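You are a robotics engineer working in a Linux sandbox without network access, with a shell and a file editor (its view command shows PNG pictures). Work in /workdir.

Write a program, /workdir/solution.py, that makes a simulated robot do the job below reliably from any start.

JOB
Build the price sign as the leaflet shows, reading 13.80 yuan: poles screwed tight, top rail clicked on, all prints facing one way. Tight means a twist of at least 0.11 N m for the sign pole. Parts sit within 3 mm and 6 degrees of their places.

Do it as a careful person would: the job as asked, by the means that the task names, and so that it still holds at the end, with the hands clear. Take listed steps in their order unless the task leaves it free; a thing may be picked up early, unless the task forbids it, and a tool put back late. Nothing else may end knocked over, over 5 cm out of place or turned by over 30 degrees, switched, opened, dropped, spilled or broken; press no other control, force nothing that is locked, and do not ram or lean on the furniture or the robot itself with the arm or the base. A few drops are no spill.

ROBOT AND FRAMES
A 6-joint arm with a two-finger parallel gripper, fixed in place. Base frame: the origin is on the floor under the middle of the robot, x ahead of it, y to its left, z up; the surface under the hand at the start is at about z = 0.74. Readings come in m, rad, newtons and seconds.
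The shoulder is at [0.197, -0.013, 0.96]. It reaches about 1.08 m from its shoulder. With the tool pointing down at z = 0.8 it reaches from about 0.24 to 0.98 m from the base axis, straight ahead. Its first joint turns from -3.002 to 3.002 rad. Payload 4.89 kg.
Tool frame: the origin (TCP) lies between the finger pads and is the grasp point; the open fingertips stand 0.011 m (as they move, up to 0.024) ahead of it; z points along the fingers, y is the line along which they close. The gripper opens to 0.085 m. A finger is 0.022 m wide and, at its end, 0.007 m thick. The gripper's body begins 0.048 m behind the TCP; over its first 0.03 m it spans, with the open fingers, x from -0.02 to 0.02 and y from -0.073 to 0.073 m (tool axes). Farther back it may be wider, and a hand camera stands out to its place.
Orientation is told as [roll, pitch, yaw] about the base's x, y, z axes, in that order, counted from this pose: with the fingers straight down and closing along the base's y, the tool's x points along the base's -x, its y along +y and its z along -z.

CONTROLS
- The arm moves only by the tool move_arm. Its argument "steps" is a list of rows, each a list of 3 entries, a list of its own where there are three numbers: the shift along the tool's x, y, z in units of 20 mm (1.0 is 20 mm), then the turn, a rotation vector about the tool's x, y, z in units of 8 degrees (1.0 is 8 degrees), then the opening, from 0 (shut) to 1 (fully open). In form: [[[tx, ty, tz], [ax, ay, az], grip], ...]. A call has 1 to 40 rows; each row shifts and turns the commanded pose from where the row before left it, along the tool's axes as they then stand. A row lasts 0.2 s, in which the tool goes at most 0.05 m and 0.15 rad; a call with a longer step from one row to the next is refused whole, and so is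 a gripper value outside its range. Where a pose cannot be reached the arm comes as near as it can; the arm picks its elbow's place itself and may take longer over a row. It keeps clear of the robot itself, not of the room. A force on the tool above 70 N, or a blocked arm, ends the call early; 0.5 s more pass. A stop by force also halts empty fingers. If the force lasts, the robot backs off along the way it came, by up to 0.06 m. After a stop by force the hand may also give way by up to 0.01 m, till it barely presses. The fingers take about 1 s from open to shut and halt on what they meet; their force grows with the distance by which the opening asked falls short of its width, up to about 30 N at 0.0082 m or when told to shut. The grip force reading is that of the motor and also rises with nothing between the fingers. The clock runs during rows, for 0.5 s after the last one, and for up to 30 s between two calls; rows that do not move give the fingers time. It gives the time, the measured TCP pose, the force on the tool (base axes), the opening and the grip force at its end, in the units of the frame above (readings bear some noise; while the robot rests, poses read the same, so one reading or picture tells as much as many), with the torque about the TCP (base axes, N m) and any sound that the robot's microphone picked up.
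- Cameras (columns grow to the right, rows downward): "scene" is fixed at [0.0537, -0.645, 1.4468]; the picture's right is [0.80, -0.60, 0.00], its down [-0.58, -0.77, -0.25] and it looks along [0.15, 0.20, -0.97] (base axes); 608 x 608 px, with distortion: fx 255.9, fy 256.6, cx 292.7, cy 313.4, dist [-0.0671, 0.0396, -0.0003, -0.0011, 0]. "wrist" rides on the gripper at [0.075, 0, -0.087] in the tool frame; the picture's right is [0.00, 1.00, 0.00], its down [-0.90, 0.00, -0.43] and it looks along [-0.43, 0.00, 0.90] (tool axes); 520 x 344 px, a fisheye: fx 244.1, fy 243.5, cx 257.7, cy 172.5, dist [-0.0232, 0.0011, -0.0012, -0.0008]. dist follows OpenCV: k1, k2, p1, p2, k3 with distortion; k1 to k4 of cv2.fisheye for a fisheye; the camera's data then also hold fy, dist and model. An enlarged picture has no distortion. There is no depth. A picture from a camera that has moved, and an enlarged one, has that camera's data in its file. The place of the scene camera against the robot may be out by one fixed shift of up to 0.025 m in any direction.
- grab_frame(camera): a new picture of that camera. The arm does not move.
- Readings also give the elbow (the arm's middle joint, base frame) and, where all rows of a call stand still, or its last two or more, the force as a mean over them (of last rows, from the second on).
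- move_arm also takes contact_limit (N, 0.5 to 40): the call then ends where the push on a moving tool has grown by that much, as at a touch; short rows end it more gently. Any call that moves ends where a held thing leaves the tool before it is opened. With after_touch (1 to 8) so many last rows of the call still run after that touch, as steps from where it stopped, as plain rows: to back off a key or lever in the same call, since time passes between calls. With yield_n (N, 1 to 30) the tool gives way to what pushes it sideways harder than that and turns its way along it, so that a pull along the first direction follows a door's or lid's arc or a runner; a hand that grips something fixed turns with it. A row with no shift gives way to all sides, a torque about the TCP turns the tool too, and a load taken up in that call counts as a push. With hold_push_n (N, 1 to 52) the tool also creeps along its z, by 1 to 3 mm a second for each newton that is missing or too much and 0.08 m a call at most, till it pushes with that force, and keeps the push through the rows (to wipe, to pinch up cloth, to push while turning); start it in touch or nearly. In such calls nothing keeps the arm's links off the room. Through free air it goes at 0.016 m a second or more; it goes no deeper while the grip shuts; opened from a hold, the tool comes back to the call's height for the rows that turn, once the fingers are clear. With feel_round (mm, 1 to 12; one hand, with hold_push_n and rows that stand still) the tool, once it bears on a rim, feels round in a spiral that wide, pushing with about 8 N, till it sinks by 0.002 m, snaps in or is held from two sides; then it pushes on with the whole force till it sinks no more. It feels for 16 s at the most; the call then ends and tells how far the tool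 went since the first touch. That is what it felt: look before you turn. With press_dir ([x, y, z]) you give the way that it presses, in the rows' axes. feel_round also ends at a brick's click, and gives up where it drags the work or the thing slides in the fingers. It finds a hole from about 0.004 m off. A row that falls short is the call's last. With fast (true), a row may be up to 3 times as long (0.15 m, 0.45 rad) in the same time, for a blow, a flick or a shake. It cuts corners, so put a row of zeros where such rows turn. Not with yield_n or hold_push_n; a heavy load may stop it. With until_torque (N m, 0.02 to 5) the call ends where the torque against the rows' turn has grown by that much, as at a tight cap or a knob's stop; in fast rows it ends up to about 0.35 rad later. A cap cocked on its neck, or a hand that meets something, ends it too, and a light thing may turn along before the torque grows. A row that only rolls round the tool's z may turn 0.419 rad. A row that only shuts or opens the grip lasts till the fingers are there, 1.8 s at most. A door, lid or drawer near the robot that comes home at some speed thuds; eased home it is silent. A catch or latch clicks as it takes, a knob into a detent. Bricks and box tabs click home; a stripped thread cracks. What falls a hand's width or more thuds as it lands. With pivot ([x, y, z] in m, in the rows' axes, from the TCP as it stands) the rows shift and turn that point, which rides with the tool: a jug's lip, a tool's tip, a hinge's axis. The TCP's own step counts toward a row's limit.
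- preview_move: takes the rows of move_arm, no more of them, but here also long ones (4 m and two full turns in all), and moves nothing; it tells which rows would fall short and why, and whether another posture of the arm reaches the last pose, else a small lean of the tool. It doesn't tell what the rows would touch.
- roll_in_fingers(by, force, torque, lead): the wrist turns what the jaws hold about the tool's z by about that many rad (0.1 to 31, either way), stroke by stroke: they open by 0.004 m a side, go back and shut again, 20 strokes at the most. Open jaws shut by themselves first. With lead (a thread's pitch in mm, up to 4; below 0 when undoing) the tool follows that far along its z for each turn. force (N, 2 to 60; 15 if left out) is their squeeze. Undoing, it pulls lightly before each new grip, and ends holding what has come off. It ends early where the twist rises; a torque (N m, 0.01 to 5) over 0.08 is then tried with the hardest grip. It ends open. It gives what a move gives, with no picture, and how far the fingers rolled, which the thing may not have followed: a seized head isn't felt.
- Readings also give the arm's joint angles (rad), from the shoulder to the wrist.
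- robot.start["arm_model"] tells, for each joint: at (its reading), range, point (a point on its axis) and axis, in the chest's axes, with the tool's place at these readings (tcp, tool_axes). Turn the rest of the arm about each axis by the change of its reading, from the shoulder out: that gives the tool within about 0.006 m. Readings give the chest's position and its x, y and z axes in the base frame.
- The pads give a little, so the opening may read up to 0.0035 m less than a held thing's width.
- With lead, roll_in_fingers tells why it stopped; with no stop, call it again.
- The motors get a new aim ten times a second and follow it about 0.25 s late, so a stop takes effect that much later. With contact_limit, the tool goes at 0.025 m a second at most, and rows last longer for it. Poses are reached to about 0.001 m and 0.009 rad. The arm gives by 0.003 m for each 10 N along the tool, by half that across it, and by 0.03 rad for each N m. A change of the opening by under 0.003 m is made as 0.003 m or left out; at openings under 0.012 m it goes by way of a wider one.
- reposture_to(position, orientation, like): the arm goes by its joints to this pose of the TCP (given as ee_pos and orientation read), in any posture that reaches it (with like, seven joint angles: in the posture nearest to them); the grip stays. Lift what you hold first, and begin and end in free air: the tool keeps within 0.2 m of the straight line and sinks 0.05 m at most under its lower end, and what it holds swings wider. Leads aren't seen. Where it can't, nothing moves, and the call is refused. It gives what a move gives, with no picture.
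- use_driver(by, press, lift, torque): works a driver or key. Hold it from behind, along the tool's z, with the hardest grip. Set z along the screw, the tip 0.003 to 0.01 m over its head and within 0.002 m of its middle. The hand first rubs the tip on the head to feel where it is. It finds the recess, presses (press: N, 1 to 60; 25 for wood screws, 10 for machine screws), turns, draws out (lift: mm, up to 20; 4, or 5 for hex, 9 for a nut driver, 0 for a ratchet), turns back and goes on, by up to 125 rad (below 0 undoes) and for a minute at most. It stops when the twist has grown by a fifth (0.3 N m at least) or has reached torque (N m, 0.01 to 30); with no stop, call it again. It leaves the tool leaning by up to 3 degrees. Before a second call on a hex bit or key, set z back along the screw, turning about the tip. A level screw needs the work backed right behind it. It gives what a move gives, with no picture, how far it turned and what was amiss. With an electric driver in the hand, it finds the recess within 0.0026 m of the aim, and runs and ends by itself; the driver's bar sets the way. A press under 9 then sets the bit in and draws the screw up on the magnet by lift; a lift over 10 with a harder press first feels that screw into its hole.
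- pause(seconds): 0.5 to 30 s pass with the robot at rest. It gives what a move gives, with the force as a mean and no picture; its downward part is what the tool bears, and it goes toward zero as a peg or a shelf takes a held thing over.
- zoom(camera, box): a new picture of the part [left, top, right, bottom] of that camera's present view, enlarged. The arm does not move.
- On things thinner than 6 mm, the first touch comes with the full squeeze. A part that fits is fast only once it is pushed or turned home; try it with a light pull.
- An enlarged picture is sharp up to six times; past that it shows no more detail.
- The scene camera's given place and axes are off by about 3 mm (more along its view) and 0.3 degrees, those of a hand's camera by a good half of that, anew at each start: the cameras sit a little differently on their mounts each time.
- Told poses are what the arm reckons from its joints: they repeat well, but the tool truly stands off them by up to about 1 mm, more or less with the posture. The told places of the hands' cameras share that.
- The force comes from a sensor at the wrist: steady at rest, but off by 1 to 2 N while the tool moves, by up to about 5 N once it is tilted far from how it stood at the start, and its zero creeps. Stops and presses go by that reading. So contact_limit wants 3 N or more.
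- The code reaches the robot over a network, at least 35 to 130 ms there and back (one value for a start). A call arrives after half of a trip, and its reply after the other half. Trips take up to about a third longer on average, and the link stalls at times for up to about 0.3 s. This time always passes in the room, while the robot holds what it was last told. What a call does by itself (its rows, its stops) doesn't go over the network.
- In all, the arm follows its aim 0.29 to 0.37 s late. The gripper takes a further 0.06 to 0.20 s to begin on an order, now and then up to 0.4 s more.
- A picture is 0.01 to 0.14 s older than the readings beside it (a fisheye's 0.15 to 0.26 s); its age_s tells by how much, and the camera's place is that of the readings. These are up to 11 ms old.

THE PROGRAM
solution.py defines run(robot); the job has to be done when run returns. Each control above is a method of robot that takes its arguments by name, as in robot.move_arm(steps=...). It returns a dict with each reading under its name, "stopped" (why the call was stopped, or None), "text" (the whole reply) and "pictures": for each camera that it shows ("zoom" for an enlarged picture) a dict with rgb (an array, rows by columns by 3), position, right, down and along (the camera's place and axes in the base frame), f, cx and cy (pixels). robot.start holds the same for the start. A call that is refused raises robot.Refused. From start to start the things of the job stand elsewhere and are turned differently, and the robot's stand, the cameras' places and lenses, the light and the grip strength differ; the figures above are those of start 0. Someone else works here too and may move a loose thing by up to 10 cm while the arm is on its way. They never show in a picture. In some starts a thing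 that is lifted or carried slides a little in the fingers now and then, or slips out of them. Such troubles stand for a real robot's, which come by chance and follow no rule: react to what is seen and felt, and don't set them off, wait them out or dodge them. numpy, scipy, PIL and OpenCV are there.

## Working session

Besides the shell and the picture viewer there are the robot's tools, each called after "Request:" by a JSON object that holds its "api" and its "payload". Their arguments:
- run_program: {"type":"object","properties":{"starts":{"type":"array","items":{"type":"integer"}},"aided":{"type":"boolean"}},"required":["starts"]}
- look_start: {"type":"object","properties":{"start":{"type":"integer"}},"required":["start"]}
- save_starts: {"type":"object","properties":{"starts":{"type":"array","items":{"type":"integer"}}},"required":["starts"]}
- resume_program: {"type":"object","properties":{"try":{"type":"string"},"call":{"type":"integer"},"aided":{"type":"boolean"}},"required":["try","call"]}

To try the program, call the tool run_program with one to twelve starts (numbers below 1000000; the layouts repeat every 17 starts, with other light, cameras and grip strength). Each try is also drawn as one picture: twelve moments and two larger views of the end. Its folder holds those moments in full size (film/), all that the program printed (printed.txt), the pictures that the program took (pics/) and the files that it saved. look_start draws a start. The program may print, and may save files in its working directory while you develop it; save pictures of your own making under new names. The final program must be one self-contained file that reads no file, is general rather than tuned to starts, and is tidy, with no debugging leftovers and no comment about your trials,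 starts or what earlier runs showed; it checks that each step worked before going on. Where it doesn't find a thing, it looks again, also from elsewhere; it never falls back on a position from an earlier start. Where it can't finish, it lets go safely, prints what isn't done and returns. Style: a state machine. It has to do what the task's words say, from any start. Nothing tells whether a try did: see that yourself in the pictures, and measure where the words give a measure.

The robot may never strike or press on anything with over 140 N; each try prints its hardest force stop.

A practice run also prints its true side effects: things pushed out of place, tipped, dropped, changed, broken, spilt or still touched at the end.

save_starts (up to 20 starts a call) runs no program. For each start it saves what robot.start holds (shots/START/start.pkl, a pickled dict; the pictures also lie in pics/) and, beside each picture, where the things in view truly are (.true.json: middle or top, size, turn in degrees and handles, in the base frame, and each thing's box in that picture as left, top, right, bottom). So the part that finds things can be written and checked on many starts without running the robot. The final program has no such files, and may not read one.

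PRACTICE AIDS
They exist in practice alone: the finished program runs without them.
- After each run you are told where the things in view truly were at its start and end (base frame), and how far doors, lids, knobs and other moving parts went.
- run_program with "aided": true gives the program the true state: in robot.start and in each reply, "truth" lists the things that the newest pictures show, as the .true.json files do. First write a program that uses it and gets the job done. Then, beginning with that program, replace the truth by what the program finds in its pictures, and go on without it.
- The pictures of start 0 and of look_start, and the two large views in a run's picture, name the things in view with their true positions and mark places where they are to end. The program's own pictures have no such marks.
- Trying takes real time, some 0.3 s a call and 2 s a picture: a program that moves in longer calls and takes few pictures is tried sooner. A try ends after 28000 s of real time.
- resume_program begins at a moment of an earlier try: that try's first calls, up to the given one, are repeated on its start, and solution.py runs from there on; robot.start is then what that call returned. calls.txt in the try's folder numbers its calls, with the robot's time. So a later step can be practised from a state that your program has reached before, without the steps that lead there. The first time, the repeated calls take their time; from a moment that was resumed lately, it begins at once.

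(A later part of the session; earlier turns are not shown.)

```bash
cd /workdir; wc -l src/*.py dev/*.py; cat dev/mk.sh; cat dev/log.py; cat dev/lg
```

```text
   149 src/a_geom.py
   188 src/b_shapes.py
    81 src/c_parts.py
   360 src/d_vision.py
   134 src/e_world.py
   125 src/f_arm.py
    74 src/g_eyes.py
    55 src/h_table.py
   146 src/h_zsearch.py
    60 src/h_zzprints.py
   270 src/i_scene.py
   156 src/j_grasps.py
   193 src/k_hand.py
   244 src/l_job.py
    17 dev/ck.py
    13 dev/dims.py
    60 dev/e1.py
    14 dev/e2.py
    23 dev/e3.py
    13 dev/e4.py
    47 dev/e5.py
    85 dev/e6.py
    19 dev/e7.py
    72 dev/fitdims.py
    12 dev/fm.py
    41 dev/lib.py
    69 dev/log.py
    10 dev/mont.py
    49 dev/mover.py
    35 dev/pics.py
     6 dev/sub.py
    20 dev/t_cal.py
    15 dev/t_cal2.py
    17 dev/t_find.py
    12 dev/t_fit.py
    23 dev/t_pad.py
    18 dev/t_plan.py
    18 dev/t_pole.py
    23 dev/t_x.py
    17 dev/truth.py
    35 dev/x1.py
    36 dev/x2.py
    22 dev/x3.py
    16 dev/x4.py
    18 dev/x5.py
  3110 total
#!/bin/bash
cd /workdir; cat "$@" > solution.py; python3 -m py_compile solution.py

import re as _re, builtins as _b, time as _t, pickle as _pk, traceback as _tb
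_LOG=open('log.txt','w'); _T0=_t.time()
def print(*a,**k):
    _b.print(*a,file=_LOG,flush=True)
    if a and isinstance(a[0],str) and _re.match('[A-Z_]+: |Not done|The sign|CRASH',a[0]): _b.print(*a)
np.set_printoptions(precision=1,suppress=True,linewidth=200)
class Logged:
    def __init__(self,robot):
        self._r=robot; self.start=robot.start; self.Refused=robot.Refused; self.n=0; self.last=robot.start
    def __getattr__(self,name):
        if name.startswith('_'): raise AttributeError(name)
        f=getattr(self._r,name)
        def call(**k):
            r=f(**k); self.n+=1; self.last=r
            if name in('zoom','grab_frame'): print(f'  [{self.n}]',name,k)
            elif name!='preview_move':
                keep=[l for l in r['text'].split('\n') if not _re.match('joint|elbow|chest|orient|mean force|ft_torque|grasp_force',l)]
                print(f'  [{self.n}]',name,{a:(len(b) if a=='steps' else b) for a,b in k.items() if a!='press_dir'},'; '.join(keep).replace('; the commanded pose',';cp')[:430])
            return r
        return call
_NF=[0]
def save_fit(fit,tag=''):
    ims=[]
    for v,m in list(zip(fit.views,fit.matches))[:3]:
        im=np.ascontiguousarray(v.rgb).copy()
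        if len(m[0]):
            r,_,_,sc=residuals(v,fit.T,m); uv=v.project(apply(fit.T,m[0]))
            for p,w,e,s,kd in zip(uv,m[3],r,sc,m[4]):
                c=((0,255,0) if kd==0 else (0,255,255)) if (w>0 and abs(e)<0.45*MM+0.8/s) else (255,0,255)
                cv2.circle(im,tuple(int(a) for a in np.round(np.clip(p,-1e3,1e3)*16)),18,c,-1,cv2.LINE_AA,4)
        ims.append(cv2.resize(im,(520,520)))
    _NF[0]+=1; cv2.imwrite(f'f{_NF[0]:03d}.jpg',np.hstack(ims)[...,::-1]); return _NF[0]
SHAPE_NAMES={globals()[n]:n for n in 'BASE STAND POLE FRAME TILE RAIL CARD STAR TILE_HOLDER CARD_HOLDER LEAFLET'.split()}
_trusted=trusted
def trusted(fit):
    import sys
    ok=_trusted(fit); d=untwist(inv(fit.guess)@fit.T)
    print('      fit',save_fit(fit),sys._getframe(1).f_code.co_name,SHAPE_NAMES[fit.shape],'OK' if ok else 'BAD','%.2f'%fit.share,fit.count,d[:3]*1000,d[3:]/DEG); return ok
def _wrap(cls,name,show):
    f=getattr(cls,name)
    def g(self,*a,**k):
        r=f(self,*a,**k); s=show(self,r,*a)
        if s: print('    ',name,s)
        return r
    setattr(cls,name,g)
_wrap(Hand,'height',lambda s,r,p:'%.1f off %s'%(r*1000,untwist(inv(p.T)@s.arm.pose@s.arm.load.T)[:2]*1000))
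_wrap(Job,'error',lambda s,r,p,g:r[0]<0.03 and '%s %.1f %.1f %.1f°'%(p.name,r[0]*1000,r[1]*1000,r[2]/DEG))
_wrap(Job,'plan',lambda s,r:'%s rough=%s w=%.0f open=%s goal=%s carrier=%s z=%s p=%s'%(s.part.name,s.leg[2].grasp.rough,s.leg[2].grasp.width*1000,[round(h.opening*1000) for h in (s.leg[0],s.leg[2]) if h],s.leg[1] is s.goal,s.leg[1].carrier and s.leg[1].carrier.name,s.leg[2].grasp.G[:3,2],s.leg[2].grasp.G[:3,3]*1000))
_wrap(Scene,'discover',lambda s,r,v:' '.join('%s(%.0f,%.0f)'%(p.name,*(p.middle[:2]*1000)) for p in s.parts if p.on is None))
_wrap(Scene,'guesses',lambda s,r,p,*a:p.name+' '+' '.join(str(np.round(apply(T,p.shape.middle)*1000).astype(int)) for T in r))
_read=read
def read(shape,T,views,others):
    r=_read(shape,T,views,others); print('      read',r[0],'' if r[1] is T else 'FLIPPED'); return r
_calibrate=calibrate
def calibrate(v):
    r=_calibrate(v); print('     cal %.2f'%r,untwist(v[0].camera.fix)*1000); return r
def _state(name):
    f=getattr(Job,name)
    def g(self):
        print('==',name,'call',self.robot.n,'t %.0f'%self.robot.last['t'],'real %.0f'%(_t.time()-_T0)); return f(self)
    setattr(Job,name,g)
for _s in State:
    if _s is not State.END: _state(_s.name.lower())
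def run(robot):
    job=Job(Logged(robot))
    if 'prepare' in globals(): prepare(job)
    try: job.run()
    except Exception: print('CRASH '+_tb.format_exc())
#!/bin/bash
# condensed log: drop plain moves/pictures
f=$(ls -d /workdir/runs/$1* | head -1)/log.txt
grep -v -E "^  \[[0-9]+\] (zoom|pause|grab_frame)" $f | grep -v -P "^  \[[0-9]+\] move_arm \{'steps': [0-9]+\} t:.*finger_gap: [0-9.-]+$" | sed -E "s/ee_pos: //; s/ft_force: /F/; s/finger_gap: /gap /; s/move_arm \{'steps': /mv{/; s/'//g" | cut -c1-${2:-250}
```

```bash
cd /workdir; cat src/l_job.py
```

```text
# ---------------------------------------------------------------- the job

Step = collections.namedtuple("Step", "words part legend carrier place entry rest")
STEPS = [*(Step(f"screw on the {nth} pole", "pole", None, "base", (x, 0, 12), 12, 8)
           for nth, x in zip(("first", "second"), STUDS)),
         Step("set the frame on the poles", "frame", None, "base", (0, 0, 82), 14, 5),
         *(Step(f"put in the {glyph.replace('Y', 'yuan')} tile", "tile", glyph, "frame", (x, 0, 15.6), 40, 8)
           for glyph, x in zip(PRICE, SLOTS)),
         Step("click on the top rail", "top rail", None, "frame", (0, 0, 75.6), 8.4, 6),
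         Step("put in the name card", "name card", None, "top rail", (-21.7, 0, 10.8), 13, 5),
         Step("put in the starburst", "starburst", None, "top rail", (92, 0, 10.8), 20, 6)]
State = enum.Enum("State", "SURVEY NEXT FIND PLAN TAKE PLACE SCREW CLICK CHECK REVIEW RECOVER GIVE_UP PARK END")


class Job:
    """The state machine. Each state is the method of that name, and gives the state that follows."""

    PATIENCE = 8
    TORQUE = 0.2

    def __init__(self, robot):
        self.robot, self.arm = robot, Arm(robot)
        self.scene = Scene(self.arm)
        self.hand = Hand(self.scene)
        self.todo, self.done, self.views = list(STEPS), {}, []
        self.troubles, self.reviews, self.shunned = 0, 0, collections.Counter()
        self.part = self.goal = self.leg = None
        self.fastened = False

    def run(self):
        state = State.SURVEY
        while state is not State.END:
            try:
                state = getattr(self, state.name.lower())()
            except (Trouble, self.robot.Refused) as trouble:
                print(f"{state.name}: {trouble}")
                self.troubles += 1
                if state in (State.GIVE_UP, State.PARK):
                    state = State.PARK if state is State.GIVE_UP else State.END
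                else:
                    state = State.RECOVER if self.troubles <= self.PATIENCE else State.GIVE_UP

    def survey(self):
        """Find the table and everything on it; each new attempt adds pictures from other places."""
        scene = self.scene
        if scene.table is None:
            self.views = scene.glance()
        self.views += scene.overview(0.37 - 0.03 * min(self.troubles, 3), 20 * (self.troubles % 2))
        scene.table = Table(self.views, scene.inside)
        sharp = [view for view in self.views if view.fisheye is None]
        scene.discover(sharp)
        scene.calibrate(sharp)
        scene.locate(scene.named("base"))
        return State.NEXT

    def next(self):
        if not self.todo:
            return State.REVIEW
        step, base = self.todo[0], self.scene.named("base")
        if step.part == "frame":
            self.scene.parts = [part for part in self.scene.parts if part.shape is not POLE]
            base.shape = STAND
            base.T = max(twins(BASE, base.T), key=lambda T: T[:3, 1] @ (T[:3, 3] - self.arm.kin.origin))
        self.goal = Place(self.scene.named(step.carrier), at(*step.place), step.entry, step.rest)
        self.part, self.leg, self.fastened, self.troubles = None, None, False, 0
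        self.shunned.clear()
        return State.FIND

    def choose(self, step):
        """The part that a step calls for: the nearest of its kind, and of the tiles the one with the right print."""
        spare = [part for part in self.scene.parts if part.name == step.part and part not in self.done.values()]
        spare.sort(key=lambda part: np.linalg.norm(part.middle - self.goal.carrier.middle))
        for unread in [None] + (spare if step.legend else []):
            if unread is not None and unread.legend is None:
                self.scene.locate(unread)
            for part in spare:
                if step.legend in (None, part.legend):
                    return part
        raise Trouble(f"no tile reads {step.legend}")

    def error(self, part, goal):
        """How far a part is from its goal: sideways, in height, and in angle."""
        off = apply(inv(goal.T), part.middle) - part.shape.middle
        if part.shape is POLE:
            angle = misplaced(POLE, part.T, goal.T)[1]
        else:
            angle = min(apart(T, goal.T)[1] for T in twins(part.shape, part.T))
        return math.hypot(off[0], off[1]), abs(off[2]), angle

    def sits(self, part, goal):
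        aside, high, angle = self.error(part, goal)
        return math.hypot(aside, high) < 2.5 * MM and angle < 5 * DEG

    def find(self):
        self.part = self.part or self.choose(self.todo[0])
        self.scene.locate(self.part)
        aside, high, angle = self.error(self.part, self.goal)
        needs_fastening = self.part.shape in (POLE, RAIL)
        if self.sits(self.part, self.goal) and (self.fastened or not needs_fastening):
            return self.finish()
        if needs_fastening and aside < 5 * MM and high < 9 * MM and angle < 8 * DEG:
            return State.SCREW if self.part.shape is POLE else State.CLICK
        return State.PLAN

    def plan(self):
        scene, hand, part = self.scene, self.hand, self.part
        if hand.part is None:
            here = holds(scene.obstacles(part), grasps_of(part.shape), twins(part.shape, part.T), hand.LIFT)
        else:
            hand.grasp = Grasp(inv(self.arm.load.T), hand.grasp.width, 0, hand.grasp.rough or self.troubles % 3 == 0)
            here = {hand.grasp: None}
        self.leg = next_leg(scene, part, self.goal, here, self.shunned)
        return State.TAKE if hand.part is None else State.PLACE

    def take(self):
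        self.hand.grip(self.part, self.leg[0])
        self.hand.lift()
        if self.hand.grasp.rough:
            self.hand.inspect()
        return State.PLACE

    def place(self):
        _, place, hold = self.leg
        self.hand.seat(place.at(hold.T))
        if place is self.goal and self.part.shape is RAIL:
            return State.CLICK
        self.hand.let_go(hold.opening, place.carrier)
        if place is not self.goal:
            return State.FIND
        return State.SCREW if self.part.shape is POLE else State.CHECK

    def top_hold(self):
        """The best hold from straight above on the part where it stands."""
        part, obstacles = self.part, self.scene.obstacles(self.part)
        found = holds(obstacles, grasps_of(part.shape)[:2], twins(part.shape, part.T), 0.02)
        if not found:
            raise Trouble(f"the {part.name} cannot be reached from above")
        return min(found.values(), key=lambda hold: hold.cost + self.shunned[hold.grasp])

    def screw(self):
        """Screw the pole down till it is tight; if it bound before it was down, undo it a little first."""
        part = self.part
        part.T = shifted(self.goal.T, self.error(part, self.goal)[1] * EZ)
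        part.on = self.goal.carrier
        self.hand.approach(part, self.top_hold())
        if self.fastened:
            self.arm.unscrew()
        self.fastened = any(self.arm.screw(self.TORQUE) for _ in range(3))
        self.hand.withdraw()
        if not self.fastened:
            raise Trouble("the pole does not get tight")
        part.T = self.goal.T
        return State.CHECK

    def click(self):
        hand = self.hand
        if hand.part is None:
            hand.grip(self.part, self.top_hold())
        self.fastened = hand.click()
        hand.let_go(hand.grasp.width + 0.012, self.goal.carrier)
        return State.CHECK

    def check(self):
        part = self.part
        self.scene.locate(part)
        if not self.sits(part, self.goal):
            raise Trouble(f"the {part.name} does not sit in its place")
        if part.shape is RAIL and not self.fastened:
            raise Trouble("the top rail did not click")
        return self.finish()

    def finish(self):
        step = self.todo.pop(0)
        self.part.on, self.done[step] = self.goal.carrier, self.part
        self.part = self.goal = None
        print(f"Done: {step.words}.")
        return State.NEXT

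    def review(self):
        """Look at the whole sign from the front. A card or starburst that is out of place is put in again."""
        scene = self.scene
        parts = [scene.named(name) for name in ("base", "frame", "top rail", "starburst", "name card")]
        views = scene.look(parts, (25, 60), 0.02)
        seen = {part: scene.settle(part, views) for part in parts}
        for step, part in list(self.done.items())[len(STUDS):]:
            goal = Place(scene.named(step.carrier), at(*step.place))
            if part.shape is TILE:
                good = read(TILE, goal.T, views, scene.others(part))[0] in (None, step.legend)
            else:
                if not (seen[part] and self.sits(part, goal)):
                    scene.locate(part)
                good = self.sits(part, goal)
            if not good:
                self.todo.append(step)
                del self.done[step]
        self.reviews += 1
        if not self.todo:
            print("The sign is built.")
            return State.PARK
        return State.NEXT if self.reviews < 3 and all(step.carrier == "top rail" for step in self.todo) else State.GIVE_UP

    def recover(self):
        """Get clear, see what has become of the part and its carrier, and take the step up again from there."""
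        hand, scene = self.hand, self.scene
        if self.leg is not None:
            self.shunned[self.leg[-1].grasp] += 0.5
        self.leg = None
        hand.withdraw()
        if self.goal is None:
            return State.REVIEW if self.done else State.SURVEY
        if hand.part is not None:
            try:
                hand.inspect()
            except Trouble:
                hand.withdraw()
                if hand.part is not None:
                    hand.set_aside()
        if self.part is not None and self.part.absent and hand.part is None:
            scene.locate(self.part)
        scene.locate(self.goal.carrier)
        return State.FIND if hand.part is None else State.PLAN

    def give_up(self):
        print("Not done: " + ("; ".join(step.words for step in self.todo) or "the last look at the sign") + ".")
        self.hand.withdraw()
        if self.hand.part is not None:
            self.hand.set_aside()
        return State.PARK

    def park(self):
        """Leave the hand open, well above everything."""
        arm, scene = self.arm, self.scene
        if scene.table is not None:
            spots = scene.bare_spots(0.25, arm.aim[:3, 3])[:1]
            scene.go(q for spot in spots for q in scene.eyes.stances(scene.obstacles(), spot[None], 0.45, 0))
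        if self.hand.part is None:
            arm.grip(arm.WIDEST)
        return State.END


def run(robot):
    Job(robot).run()
```

```bash
cd /workdir; cat src/k_hand.py src/j_grasps.py
```

```text
# ---------------------------------------------------------------- taking and placing

class Hand:
    """Picks parts up and puts them in place, under the eye of the wrist camera.

    While the fingers are among things, way_out is the pose to draw back to and opening the one that has room there.
    """

    LIFT = 0.045

    def __init__(self, scene):
        self.scene, self.arm, self.eyes = scene, scene.arm, scene.eyes
        self.part, self.grasp = None, None
        self.way_out, self.opening = None, Arm.WIDEST

    def come_to(self, T):
        obstacles = self.scene.obstacles()
        q = obstacles.posture(T)
        if q is None or not self.scene.go([q], obstacles):
            raise Trouble("there is no clear way to where the hand should go")

    def approach(self, part, hold):
        """Bring the open fingers round a part, looking once more on the way."""
        arm, G = self.arm, hold.grasp.G
        part.T = hold.T
        arm.grip(hold.opening)
        self.come_to(part.T @ G @ pose(p=-Hold.BACK * EZ))
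        view = self.eyes.close(part.corners, 0.012)
        give = np.array([1.2 * MM, 1.2 * MM, 0.5 * MM, DEG, DEG, 1.5 * DEG])
        fit = Fit(part.shape, part.T, [view], give, pose(None, part.middle), self.scene.others(part), 4 * MM)
        if not trusted(fit):
            raise Trouble(f"the {part.name} is no longer where it was")
        self.scene.shift(part, fit.T)
        self.way_out, self.opening = arm.aim, hold.opening
        arm.move(part.T @ G @ pose(p=-0.03 * EZ))
        if not arm.line(part.T @ G, 0.005, contact_limit=7) and apart(arm.aim, part.T @ G)[0] > 2.5 * MM:
            raise Trouble(f"the fingers met something on the way to the {part.name}")

    def grip(self, part, hold):
        arm = self.arm
        self.approach(part, hold)
        arm.grip(0)
        self.part, self.grasp = part, hold.grasp
        if not self.holding or arm.gap > hold.grasp.width + 3 * MM:
            self.part = None
            raise Trouble(f"the fingers did not close on the {part.name}")
        arm.load = Thing(part.shape, inv(arm.aim) @ part.T)
        part.on, part.absent = None, True

    @property
    def holding(self):
        return self.part is not None and self.arm.gap > max(1.5 * MM, self.grasp.width - 5 * MM)

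    def lift(self):
        """Raise the held part, on a slant if something hangs over it."""
        arm, obstacles = self.arm, self.scene.obstacles()

        def room(way):
            tools = [shifted(arm.aim, way * s) for s in np.linspace(0.1, 1, 10)]
            if obstacles.straight(arm.aim, tools[-1]) is None:
                return -1.0
            return min(min(obstacles.hand(T, arm.gap), obstacles.blocks(T @ arm.load.T, *arm.load.shape.blocks, table=False))
                       for T in tools)

        way = self.LIFT * EZ
        if room(way) < -MM:
            ways = [way] + [way + r * level(k * math.pi / 4) for r in (0.015, 0.035) for k in range(8)]
            way = max(ways, key=lambda w: min(room(w), 3 * MM) - 0.04 * np.linalg.norm(w[:2]))
        self.way_out = shifted(arm.aim, way)
        arm.move(self.way_out, 0.008)
        self.way_out = None

    def inspect(self, more=()):
        """See how the part sits in the fingers; more is a set of points to be had in the same picture."""
        arm, load = self.arm, self.arm.load
        view = self.eyes.close(np.vstack([apply(arm.aim @ load.T, load.shape.corners), *more]), 0.012)
        view.load = []
        pads, others = view.tool @ at(0, 0, 12), self.scene.others()

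        def fitted(slide, swing, give):
            down = -pads[2, :3] * (1, 0, 1)
            guess = pads @ pose(turn(EY * swing * DEG), down * slide * MM) @ inv(pads) @ view.tool @ load.T
            give = (give * MM, 0.4 * MM, give * MM, 0.5 * DEG, 2 * give * DEG, 0.5 * DEG)
            return Fit(load.shape, guess, [view], give, pads, others, 5 * MM)

        fit = fitted(0, 0, 1.5)
        if fit.share < 0.85:
            fits = [fitted(slide, swing, 4) for slide in (0, 7, 14) for swing in (0, 9, -9, 20, -20)]
            fit = max([fit] + fits, key=lambda f: f.merit + 0.08 * (f is fit))
        if not trusted(fit):
            raise Trouble(f"the {self.part.name} is not in the fingers as it should be")
        load.T = inv(view.tool) @ fit.T
        view.load = [Thing(load.shape, fit.T)]
        return view

    def tool_for(self, T, up=0.0):
        return shifted(T, up * EZ) @ inv(self.arm.load.T)

    def peek(self, place, up):
        """The tool pose near the hover from which the camera sees most of the carrier round the place."""
        arm, obstacles, hover, carrier = self.arm, self.scene.obstacles(), self.tool_for(place.T, up), place.carrier
        pts = apply(carrier.T, carrier.shape.samples[0])
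        pts = pts[np.linalg.norm(pts - place.T[:3, 3], axis=1) < max(0.05, self.part.shape.radius)]
        best, lens = (-np.inf, hover), self.eyes.lens
        for r, a in [(0, 0)] + list(itertools.product((0.03, 0.055), np.arange(8) * math.pi / 4)):
            tool = shifted(hover, r * level(a + heading(hover[:3, 1])))
            way = obstacles.straight(hover, tool)
            if way and (r == 0 or min(obstacles.room(q, arm.gap, arm.load) for q in way) > 3 * MM):
                eye = tool @ self.eyes.mount
                screens = [Thing(hand_shape(round(arm.gap / MM)), tool), Thing(arm.load.shape, tool @ arm.load.T), carrier]
                seen = ~hidden(eye[:3, 3], pts, screens) & lens.within(lens.pixels(apply(inv(eye), pts)))
                best = max(best, (math.sqrt(seen.mean()) - 2 * r, tool), key=lambda b: b[0])
        return best[1], pts

    def line_up(self, place):
        """Hold the part over its place, a little aside if it would hide it, and see both in one picture."""
        carrier, up = place.carrier, place.entry + 0.014
        if carrier is None:
            self.arm.move(self.tool_for(place.T, up))
            self.inspect()
            return
        tool, pts = self.peek(place, up)
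        self.arm.move(tool)
        view = self.inspect([pts])
        give = np.array([MM, MM, 0.5 * MM, 0.3 * DEG, 0.3 * DEG, 0.5 * DEG])
        fit = Fit(carrier.shape, carrier.T, [view], give, pose(None, carrier.middle), self.scene.others(carrier), 4 * MM)
        if trusted(fit):
            self.scene.shift(carrier, fit.T)
        elif fit.expected > 25:
            raise Trouble(f"the {carrier.name} is no longer where it was")

    def height(self, place):
        return float((self.arm.pose @ self.arm.load.T)[2, 3] - place.T[2, 3])

    def seat(self, place):
        """Lower the held part into a place, feeling for it if the part stays on the rim."""
        arm = self.arm
        self.come_to(self.tool_for(place.T, place.entry + 0.03))
        for _ in range(3):
            self.line_up(place)
            self.way_out = self.tool_for(place.T, place.entry + 0.02)
            arm.move(self.tool_for(place.T, place.entry + 0.004))
            arm.line(self.tool_for(place.T, -2.5 * MM), 0.002, contact_limit=4)
            if self.height(place) > place.rest and place.carrier is not None:
                arm.press(8, feel_round=3)
            if self.height(place) < place.rest:
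                return
            arm.move(shifted(arm.aim, (place.entry + 0.012 - self.height(place)) * EZ), 0.005)
        raise Trouble(f"the {self.part.name} does not go into its place")

    def click(self):
        """Press the held part down, harder and harder. True once it has clicked."""
        for force in (15, 28, 40, 52):
            self.arm.press(force)
            if "click" in self.arm.reading["text"]:
                return True
        return False

    def let_go(self, opening, on=None):
        """Open the fingers and draw them back."""
        arm, part = self.arm, self.part
        part.T, part.on, part.absent = arm.aim @ arm.load.T, on, False
        self.part = arm.load = None
        self.way_out, self.opening = arm.aim @ pose(p=-Hold.BACK * EZ), opening
        self.withdraw()

    def withdraw(self):
        """Get the hand out from among the things, with the part if it holds one."""
        arm, way_out = self.arm, self.way_out
        if self.part is not None and not self.holding:
            part, T = self.part, arm.aim @ arm.load.T
            part.T = shifted(T, min(0.0, 0.012 - lowest(part.shape, T)) * EZ)
            self.part = arm.load = None
        elif self.part is None and way_out is not None:
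            arm.grip(self.opening)
        self.way_out = None
        if way_out is not None:
            arm.move(way_out, 0.01)

    def set_aside(self):
        """Lay the held part down on a bare spot by touch, however it sits in the fingers."""
        arm, part = self.arm, self.part
        obstacles, high = self.scene.obstacles(), 2 * part.shape.radius + 0.03
        tools = (pose(turn(EZ * k * math.pi / 3) @ arm.aim[:3, :3], spot + high * EZ)
                 for spot in self.scene.bare_spots(part.shape.radius + 0.08, arm.aim[:3, 3])[:12] for k in (0, 1, -1, 2, -2, 3))
        ways = (obstacles.straight(T, shifted(T, (0.02 - high) * EZ)) for T in tools)
        if self.scene.go((way[0] for way in ways if way), obstacles):
            high = arm.aim[2, 3] - TABLE
        arm.line(shifted(arm.aim, (0.02 - high) * EZ), 0.005, contact_limit=5)
        self.let_go(min(Arm.WIDEST, arm.gap + 0.02))
        part.absent = True


# ---------------------------------------------------------------- where to take hold

class Grasp:
    """A way to hold a shape: the TCP's pose in the shape's axes. Rough grasps only serve to move it elsewhere."""

    def __init__(self, G, width, cost, rough):
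        self.G, self.width, self.cost, self.rough = G, width, cost, rough


def grasp_fan(tip, closing, ahead, width, tilts, cost=0.0, rough=False):
    """Grasps with the fingertips at a point (mm), the fingers leaning from ahead about the closing line."""
    for tilt, side in itertools.product(tilts, (1, -1)):
        z = turn(closing * tilt * DEG) @ ahead
        G = pose(axes(z, side * closing), np.multiply(tip, MM) - z * finger_tip(width * MM))
        yield Grasp(G, width * MM, cost + 0.02 * abs(tilt - tilts[0]), rough)


def edge_grasps(point, closing, thickness, width):
    """Rough grasps by the edges of a plate that lies on either face, the fingers just clear of the table."""
    for up, tilt, side in itertools.product((EY, -EY), (30, -30, 42, -42, 0), (1, -1)):
        z = turn(closing * tilt * DEG) @ -up
        tip = point + up * (6.5 - thickness / 2) + 5.25 * z - 5.75 * np.sign(tilt) * np.cross(z, closing)
        yield Grasp(pose(axes(z, side * closing), tip * MM - z * finger_tip(width * MM)), width * MM, 3, True)


@functools.lru_cache(maxsize=None)
def grasps_of(shape):
    leans, slants = (0, 15, -15, 30, -30, 45, -45), (45, 35, 55, 25, 65)
    fans = []
    if shape is POLE:
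        fans += [grasp_fan((0, 0, 38), EY, -EZ, 21.6, (0,))]
        fans += [grasp_fan((-3, 0, z), EY, -EZ, 21.6, (50, 60, 40, 70, 30), 1 + abs(z - 42) / 10)
                 for z in (42, 32, 52, 62)]
        fans += [grasp_fan((-5, 0, z), EY, EX * -1, 21.6, (0, 20, -20, 40, -40), 3 + abs(z - 36) / 30, True)
                 for z in (36, 24, 48, 12, 60, 4, 68)]
    elif shape is FRAME:
        fans += [grasp_fan((-5.1, 6.55, 30), EY, -EZ, 4.1, leans)]
        fans += [grasp_fan((x, 0.6, 30), EY, -EZ, 16, leans, abs(x) / 25) for x in (20.5, -25.6)]
        fans += [grasp_fan((x, 0.6, 30), EY, -EZ, 16, leans, 3, True) for x in (-66.6, 66.6)]
        for x in (-115, 115):
            fans += [grasp_fan((x, 0, 50), EY, -EZ, 15.8, leans + (60, -60), 5, True)]
            fans += [grasp_fan((x, -2 * s, 67), EX, -EZ, 13.9, np.multiply(slants, -s), 6, True) for s in (-1, 1)]
    elif shape is TILE:
        fans += [grasp_fan((0, 0, 43), EY, -EZ, 8, leans[:3]), grasp_fan((0, 0, 46), EY, -EZ, 8, leans)]
        fans += [grasp_fan((0, 0, 34), EY, -EZ, 8, (45, -45, 60, -60), 3, True), edge_grasps((0, 0, 36), EX, 8, 36)]
    elif shape is RAIL:
        fans += [grasp_fan((0, 0, 12), EY, -EZ, 12.2, (0,))]
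        fans += [grasp_fan((x, 0, 3), EY, -EZ, 22, leans, 2 + abs(x) / 40, True) for x in (0, -50, 50, -100)]
        fans += [grasp_fan((92, -3 * s, 22), EX, -EZ, 18, np.multiply(slants, -s), 3, True) for s in (-1, 1)]
    elif shape is CARD:
        fans += [grasp_fan((0, 0, 36), EY, -EZ, 4, leans)]
        fans += [grasp_fan((x, 0, 36), EY, -EZ, 4, np.multiply(slants, np.sign(x)), 3, True) for x in (-45, 45)]
        fans += [edge_grasps((x, 0, 30), EZ, 4, 60) for x in (-40, 0, 40)]
    elif shape is STAR:
        fans += [grasp_fan((0, 0, 52), EY, -EZ, 4, leans), edge_grasps((0, 0, 57.8), EX, 5.4, 58)]

    def clears_the_part(grasp):
        pts = apply(inv(grasp.G), shape.skin)
        blocks = hand_shape(round(grasp.width / MM) + 6).blocks
        return all(box_distance(pts + back * EZ, *blocks) > 0.5 * MM and
                   box_distance(pts + back * EZ, *HAND_CAMERA) > 4 * MM for back in (0, 0.01, 0.025))

    return [g for g in itertools.chain(*fans) if clears_the_part(g)]


def twins(shape, T):
    """The poses at which a shape stands exactly as it does at T."""
    if shape is POLE and abs(T[2, 2]) < 0.7:
        lying = pose(axes(T[:3, 2], np.cross(T[:3, 2], EZ)), T[:3, 3])
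        return [lying @ flat(0, 0, 0, roll * DEG) for roll in (0, 15, -15, 30, -30)]
    count = {POLE: 16, STAR: 2, BASE: 2}.get(shape, 1)
    return [T @ flat(0, 0, 0, k * 2 * math.pi / count) for k in range(count)]


class Hold:
    """A grasp at one pose of the part, with the opening that has room there and what speaks against it."""

    BACK = 0.045

    def __init__(self, obstacles, grasp, T, lift):
        self.grasp, self.T, self.cost = grasp, T, None
        tool = T @ grasp.G
        before = shifted(tool, -self.BACK * tool[:3, 2])
        q = obstacles.posture(tool)
        if q is None or tool[2, 2] > -0.25:
            return
        ways = obstacles.straight(before, tool), obstacles.straight(tool, shifted(tool, lift * EZ))
        if None in ways:
            return
        links = min(obstacles.arm(q) for q in (ways[0][0], q, ways[1][-1]))
        if links < 6 * MM or obstacles.hand(tool, grasp.width) < 0.4 * MM:
            return
        for play in (9, 5, 2.5):
            self.opening = min(Arm.WIDEST, grasp.width + 2 * play * MM)
            room = min(obstacles.hand(between(tool, before, s), self.opening) for s in (0, 0.2, 0.5, 1))
            if room > (2 if play > 5 else 1) * MM:
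                qs = np.array(ways[0] + ways[1])
                slack = min(qs[:, 2].min() - 0.3, (obstacles.kin.limits[5, 1] - np.abs(qs[:, 5])).min())
                self.cost = (1.5 * (1 + tool[2, 2]) + (9 - play) / 4 + rise(room, 4 * MM, 0) + rise(links, 0.025, 0)
                             + rise(slack, 0.4, 0) + 0.1 * abs(q[5]) + 0.5 * abs(q[4] - math.pi / 2))
                return


def holds(obstacles, grasps, poses, lift):
    """For each grasp that can be had at one of the poses, the best hold."""
    best = {}
    for grasp, T in itertools.product(grasps, poses):
        hold = Hold(obstacles, grasp, T, lift)
        if hold.cost is not None and (grasp not in best or hold.cost < best[grasp].cost):
            best[grasp] = hold
    return best


def rests(scene, part, obstacles):
    """Places where a part may be set down on its way, to be gripped anew."""
    shape, places, spots = part.shape, [], []
    if part.home is not None:
        places.append(part.home)
    if shape is CARD:
        places += [Place(part.home.carrier, part.home.offset @ at(0, 0, 80) @ pose(turn(EY * a * DEG)) @ at(0, 0, -30), 12, 6)
                   for a in (90, -90)]
    for spot in scene.bare_spots(shape.radius + 0.06, part.middle):
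        if len(spots) < 3 and all(np.linalg.norm(spot - other) > 0.12 for other in spots):
            spots.append(spot)
    rolls = {POLE: (90,), FRAME: (0,), RAIL: (0, 90, -90), TILE: (0, 90, -90)}.get(shape, (90, -90))
    for spot, roll, k in itertools.product(spots, rolls, range(8)):
        T = pose(scene.table.T[:3, :3] @ turn(EZ * k * math.pi / 4) @ turn(EX * roll * DEG), spot) @ pose(p=-shape.middle)
        T = shifted(T, -lowest(shape, T) * EZ)
        if obstacles.blocks(T, *shape.blocks, table=False) > 0.02 and scene.table.depth(apply(T, shape.corners)).min() > 0.02:
            places.append(Place(None, T))
    return places


def next_leg(scene, part, goal, here, shunned):
    """The hold to take here and the place and hold to go to: the goal, or else the best rest on the way to it."""
    obstacles, grasps = scene.obstacles(part), list(dict.fromkeys([*grasps_of(part.shape), *here]))

    def holds_at(place, choice):
        return holds(obstacles, choice, twins(part.shape, place.T), place.entry + 0.03)

    def best_leg(start, targets):
        legs = [(rest + g.cost + shunned[g] + (start[g].cost if start[g] else 0) + there[g].cost, start[g], place, there[g])
                for rest, place, there in targets for g in start if g in there]
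        return min(legs, key=lambda leg: leg[0], default=None)

    targets, stops = [(0.0, goal, holds_at(goal, [g for g in grasps if not g.rough]))], None
    for _ in range(3):
        leg = best_leg(here, targets)
        if leg is not None:
            return leg[1:]
        stops = stops or [(place, holds_at(place, grasps)) for place in rests(scene, part, obstacles)]
        onward = [(best_leg(there, targets), place, there) for place, there in stops]
        targets = [(leg[0], place, there) for leg, place, there in onward if leg is not None]
    raise Trouble(f"no grip was found that brings the {part.name} to its place")
```

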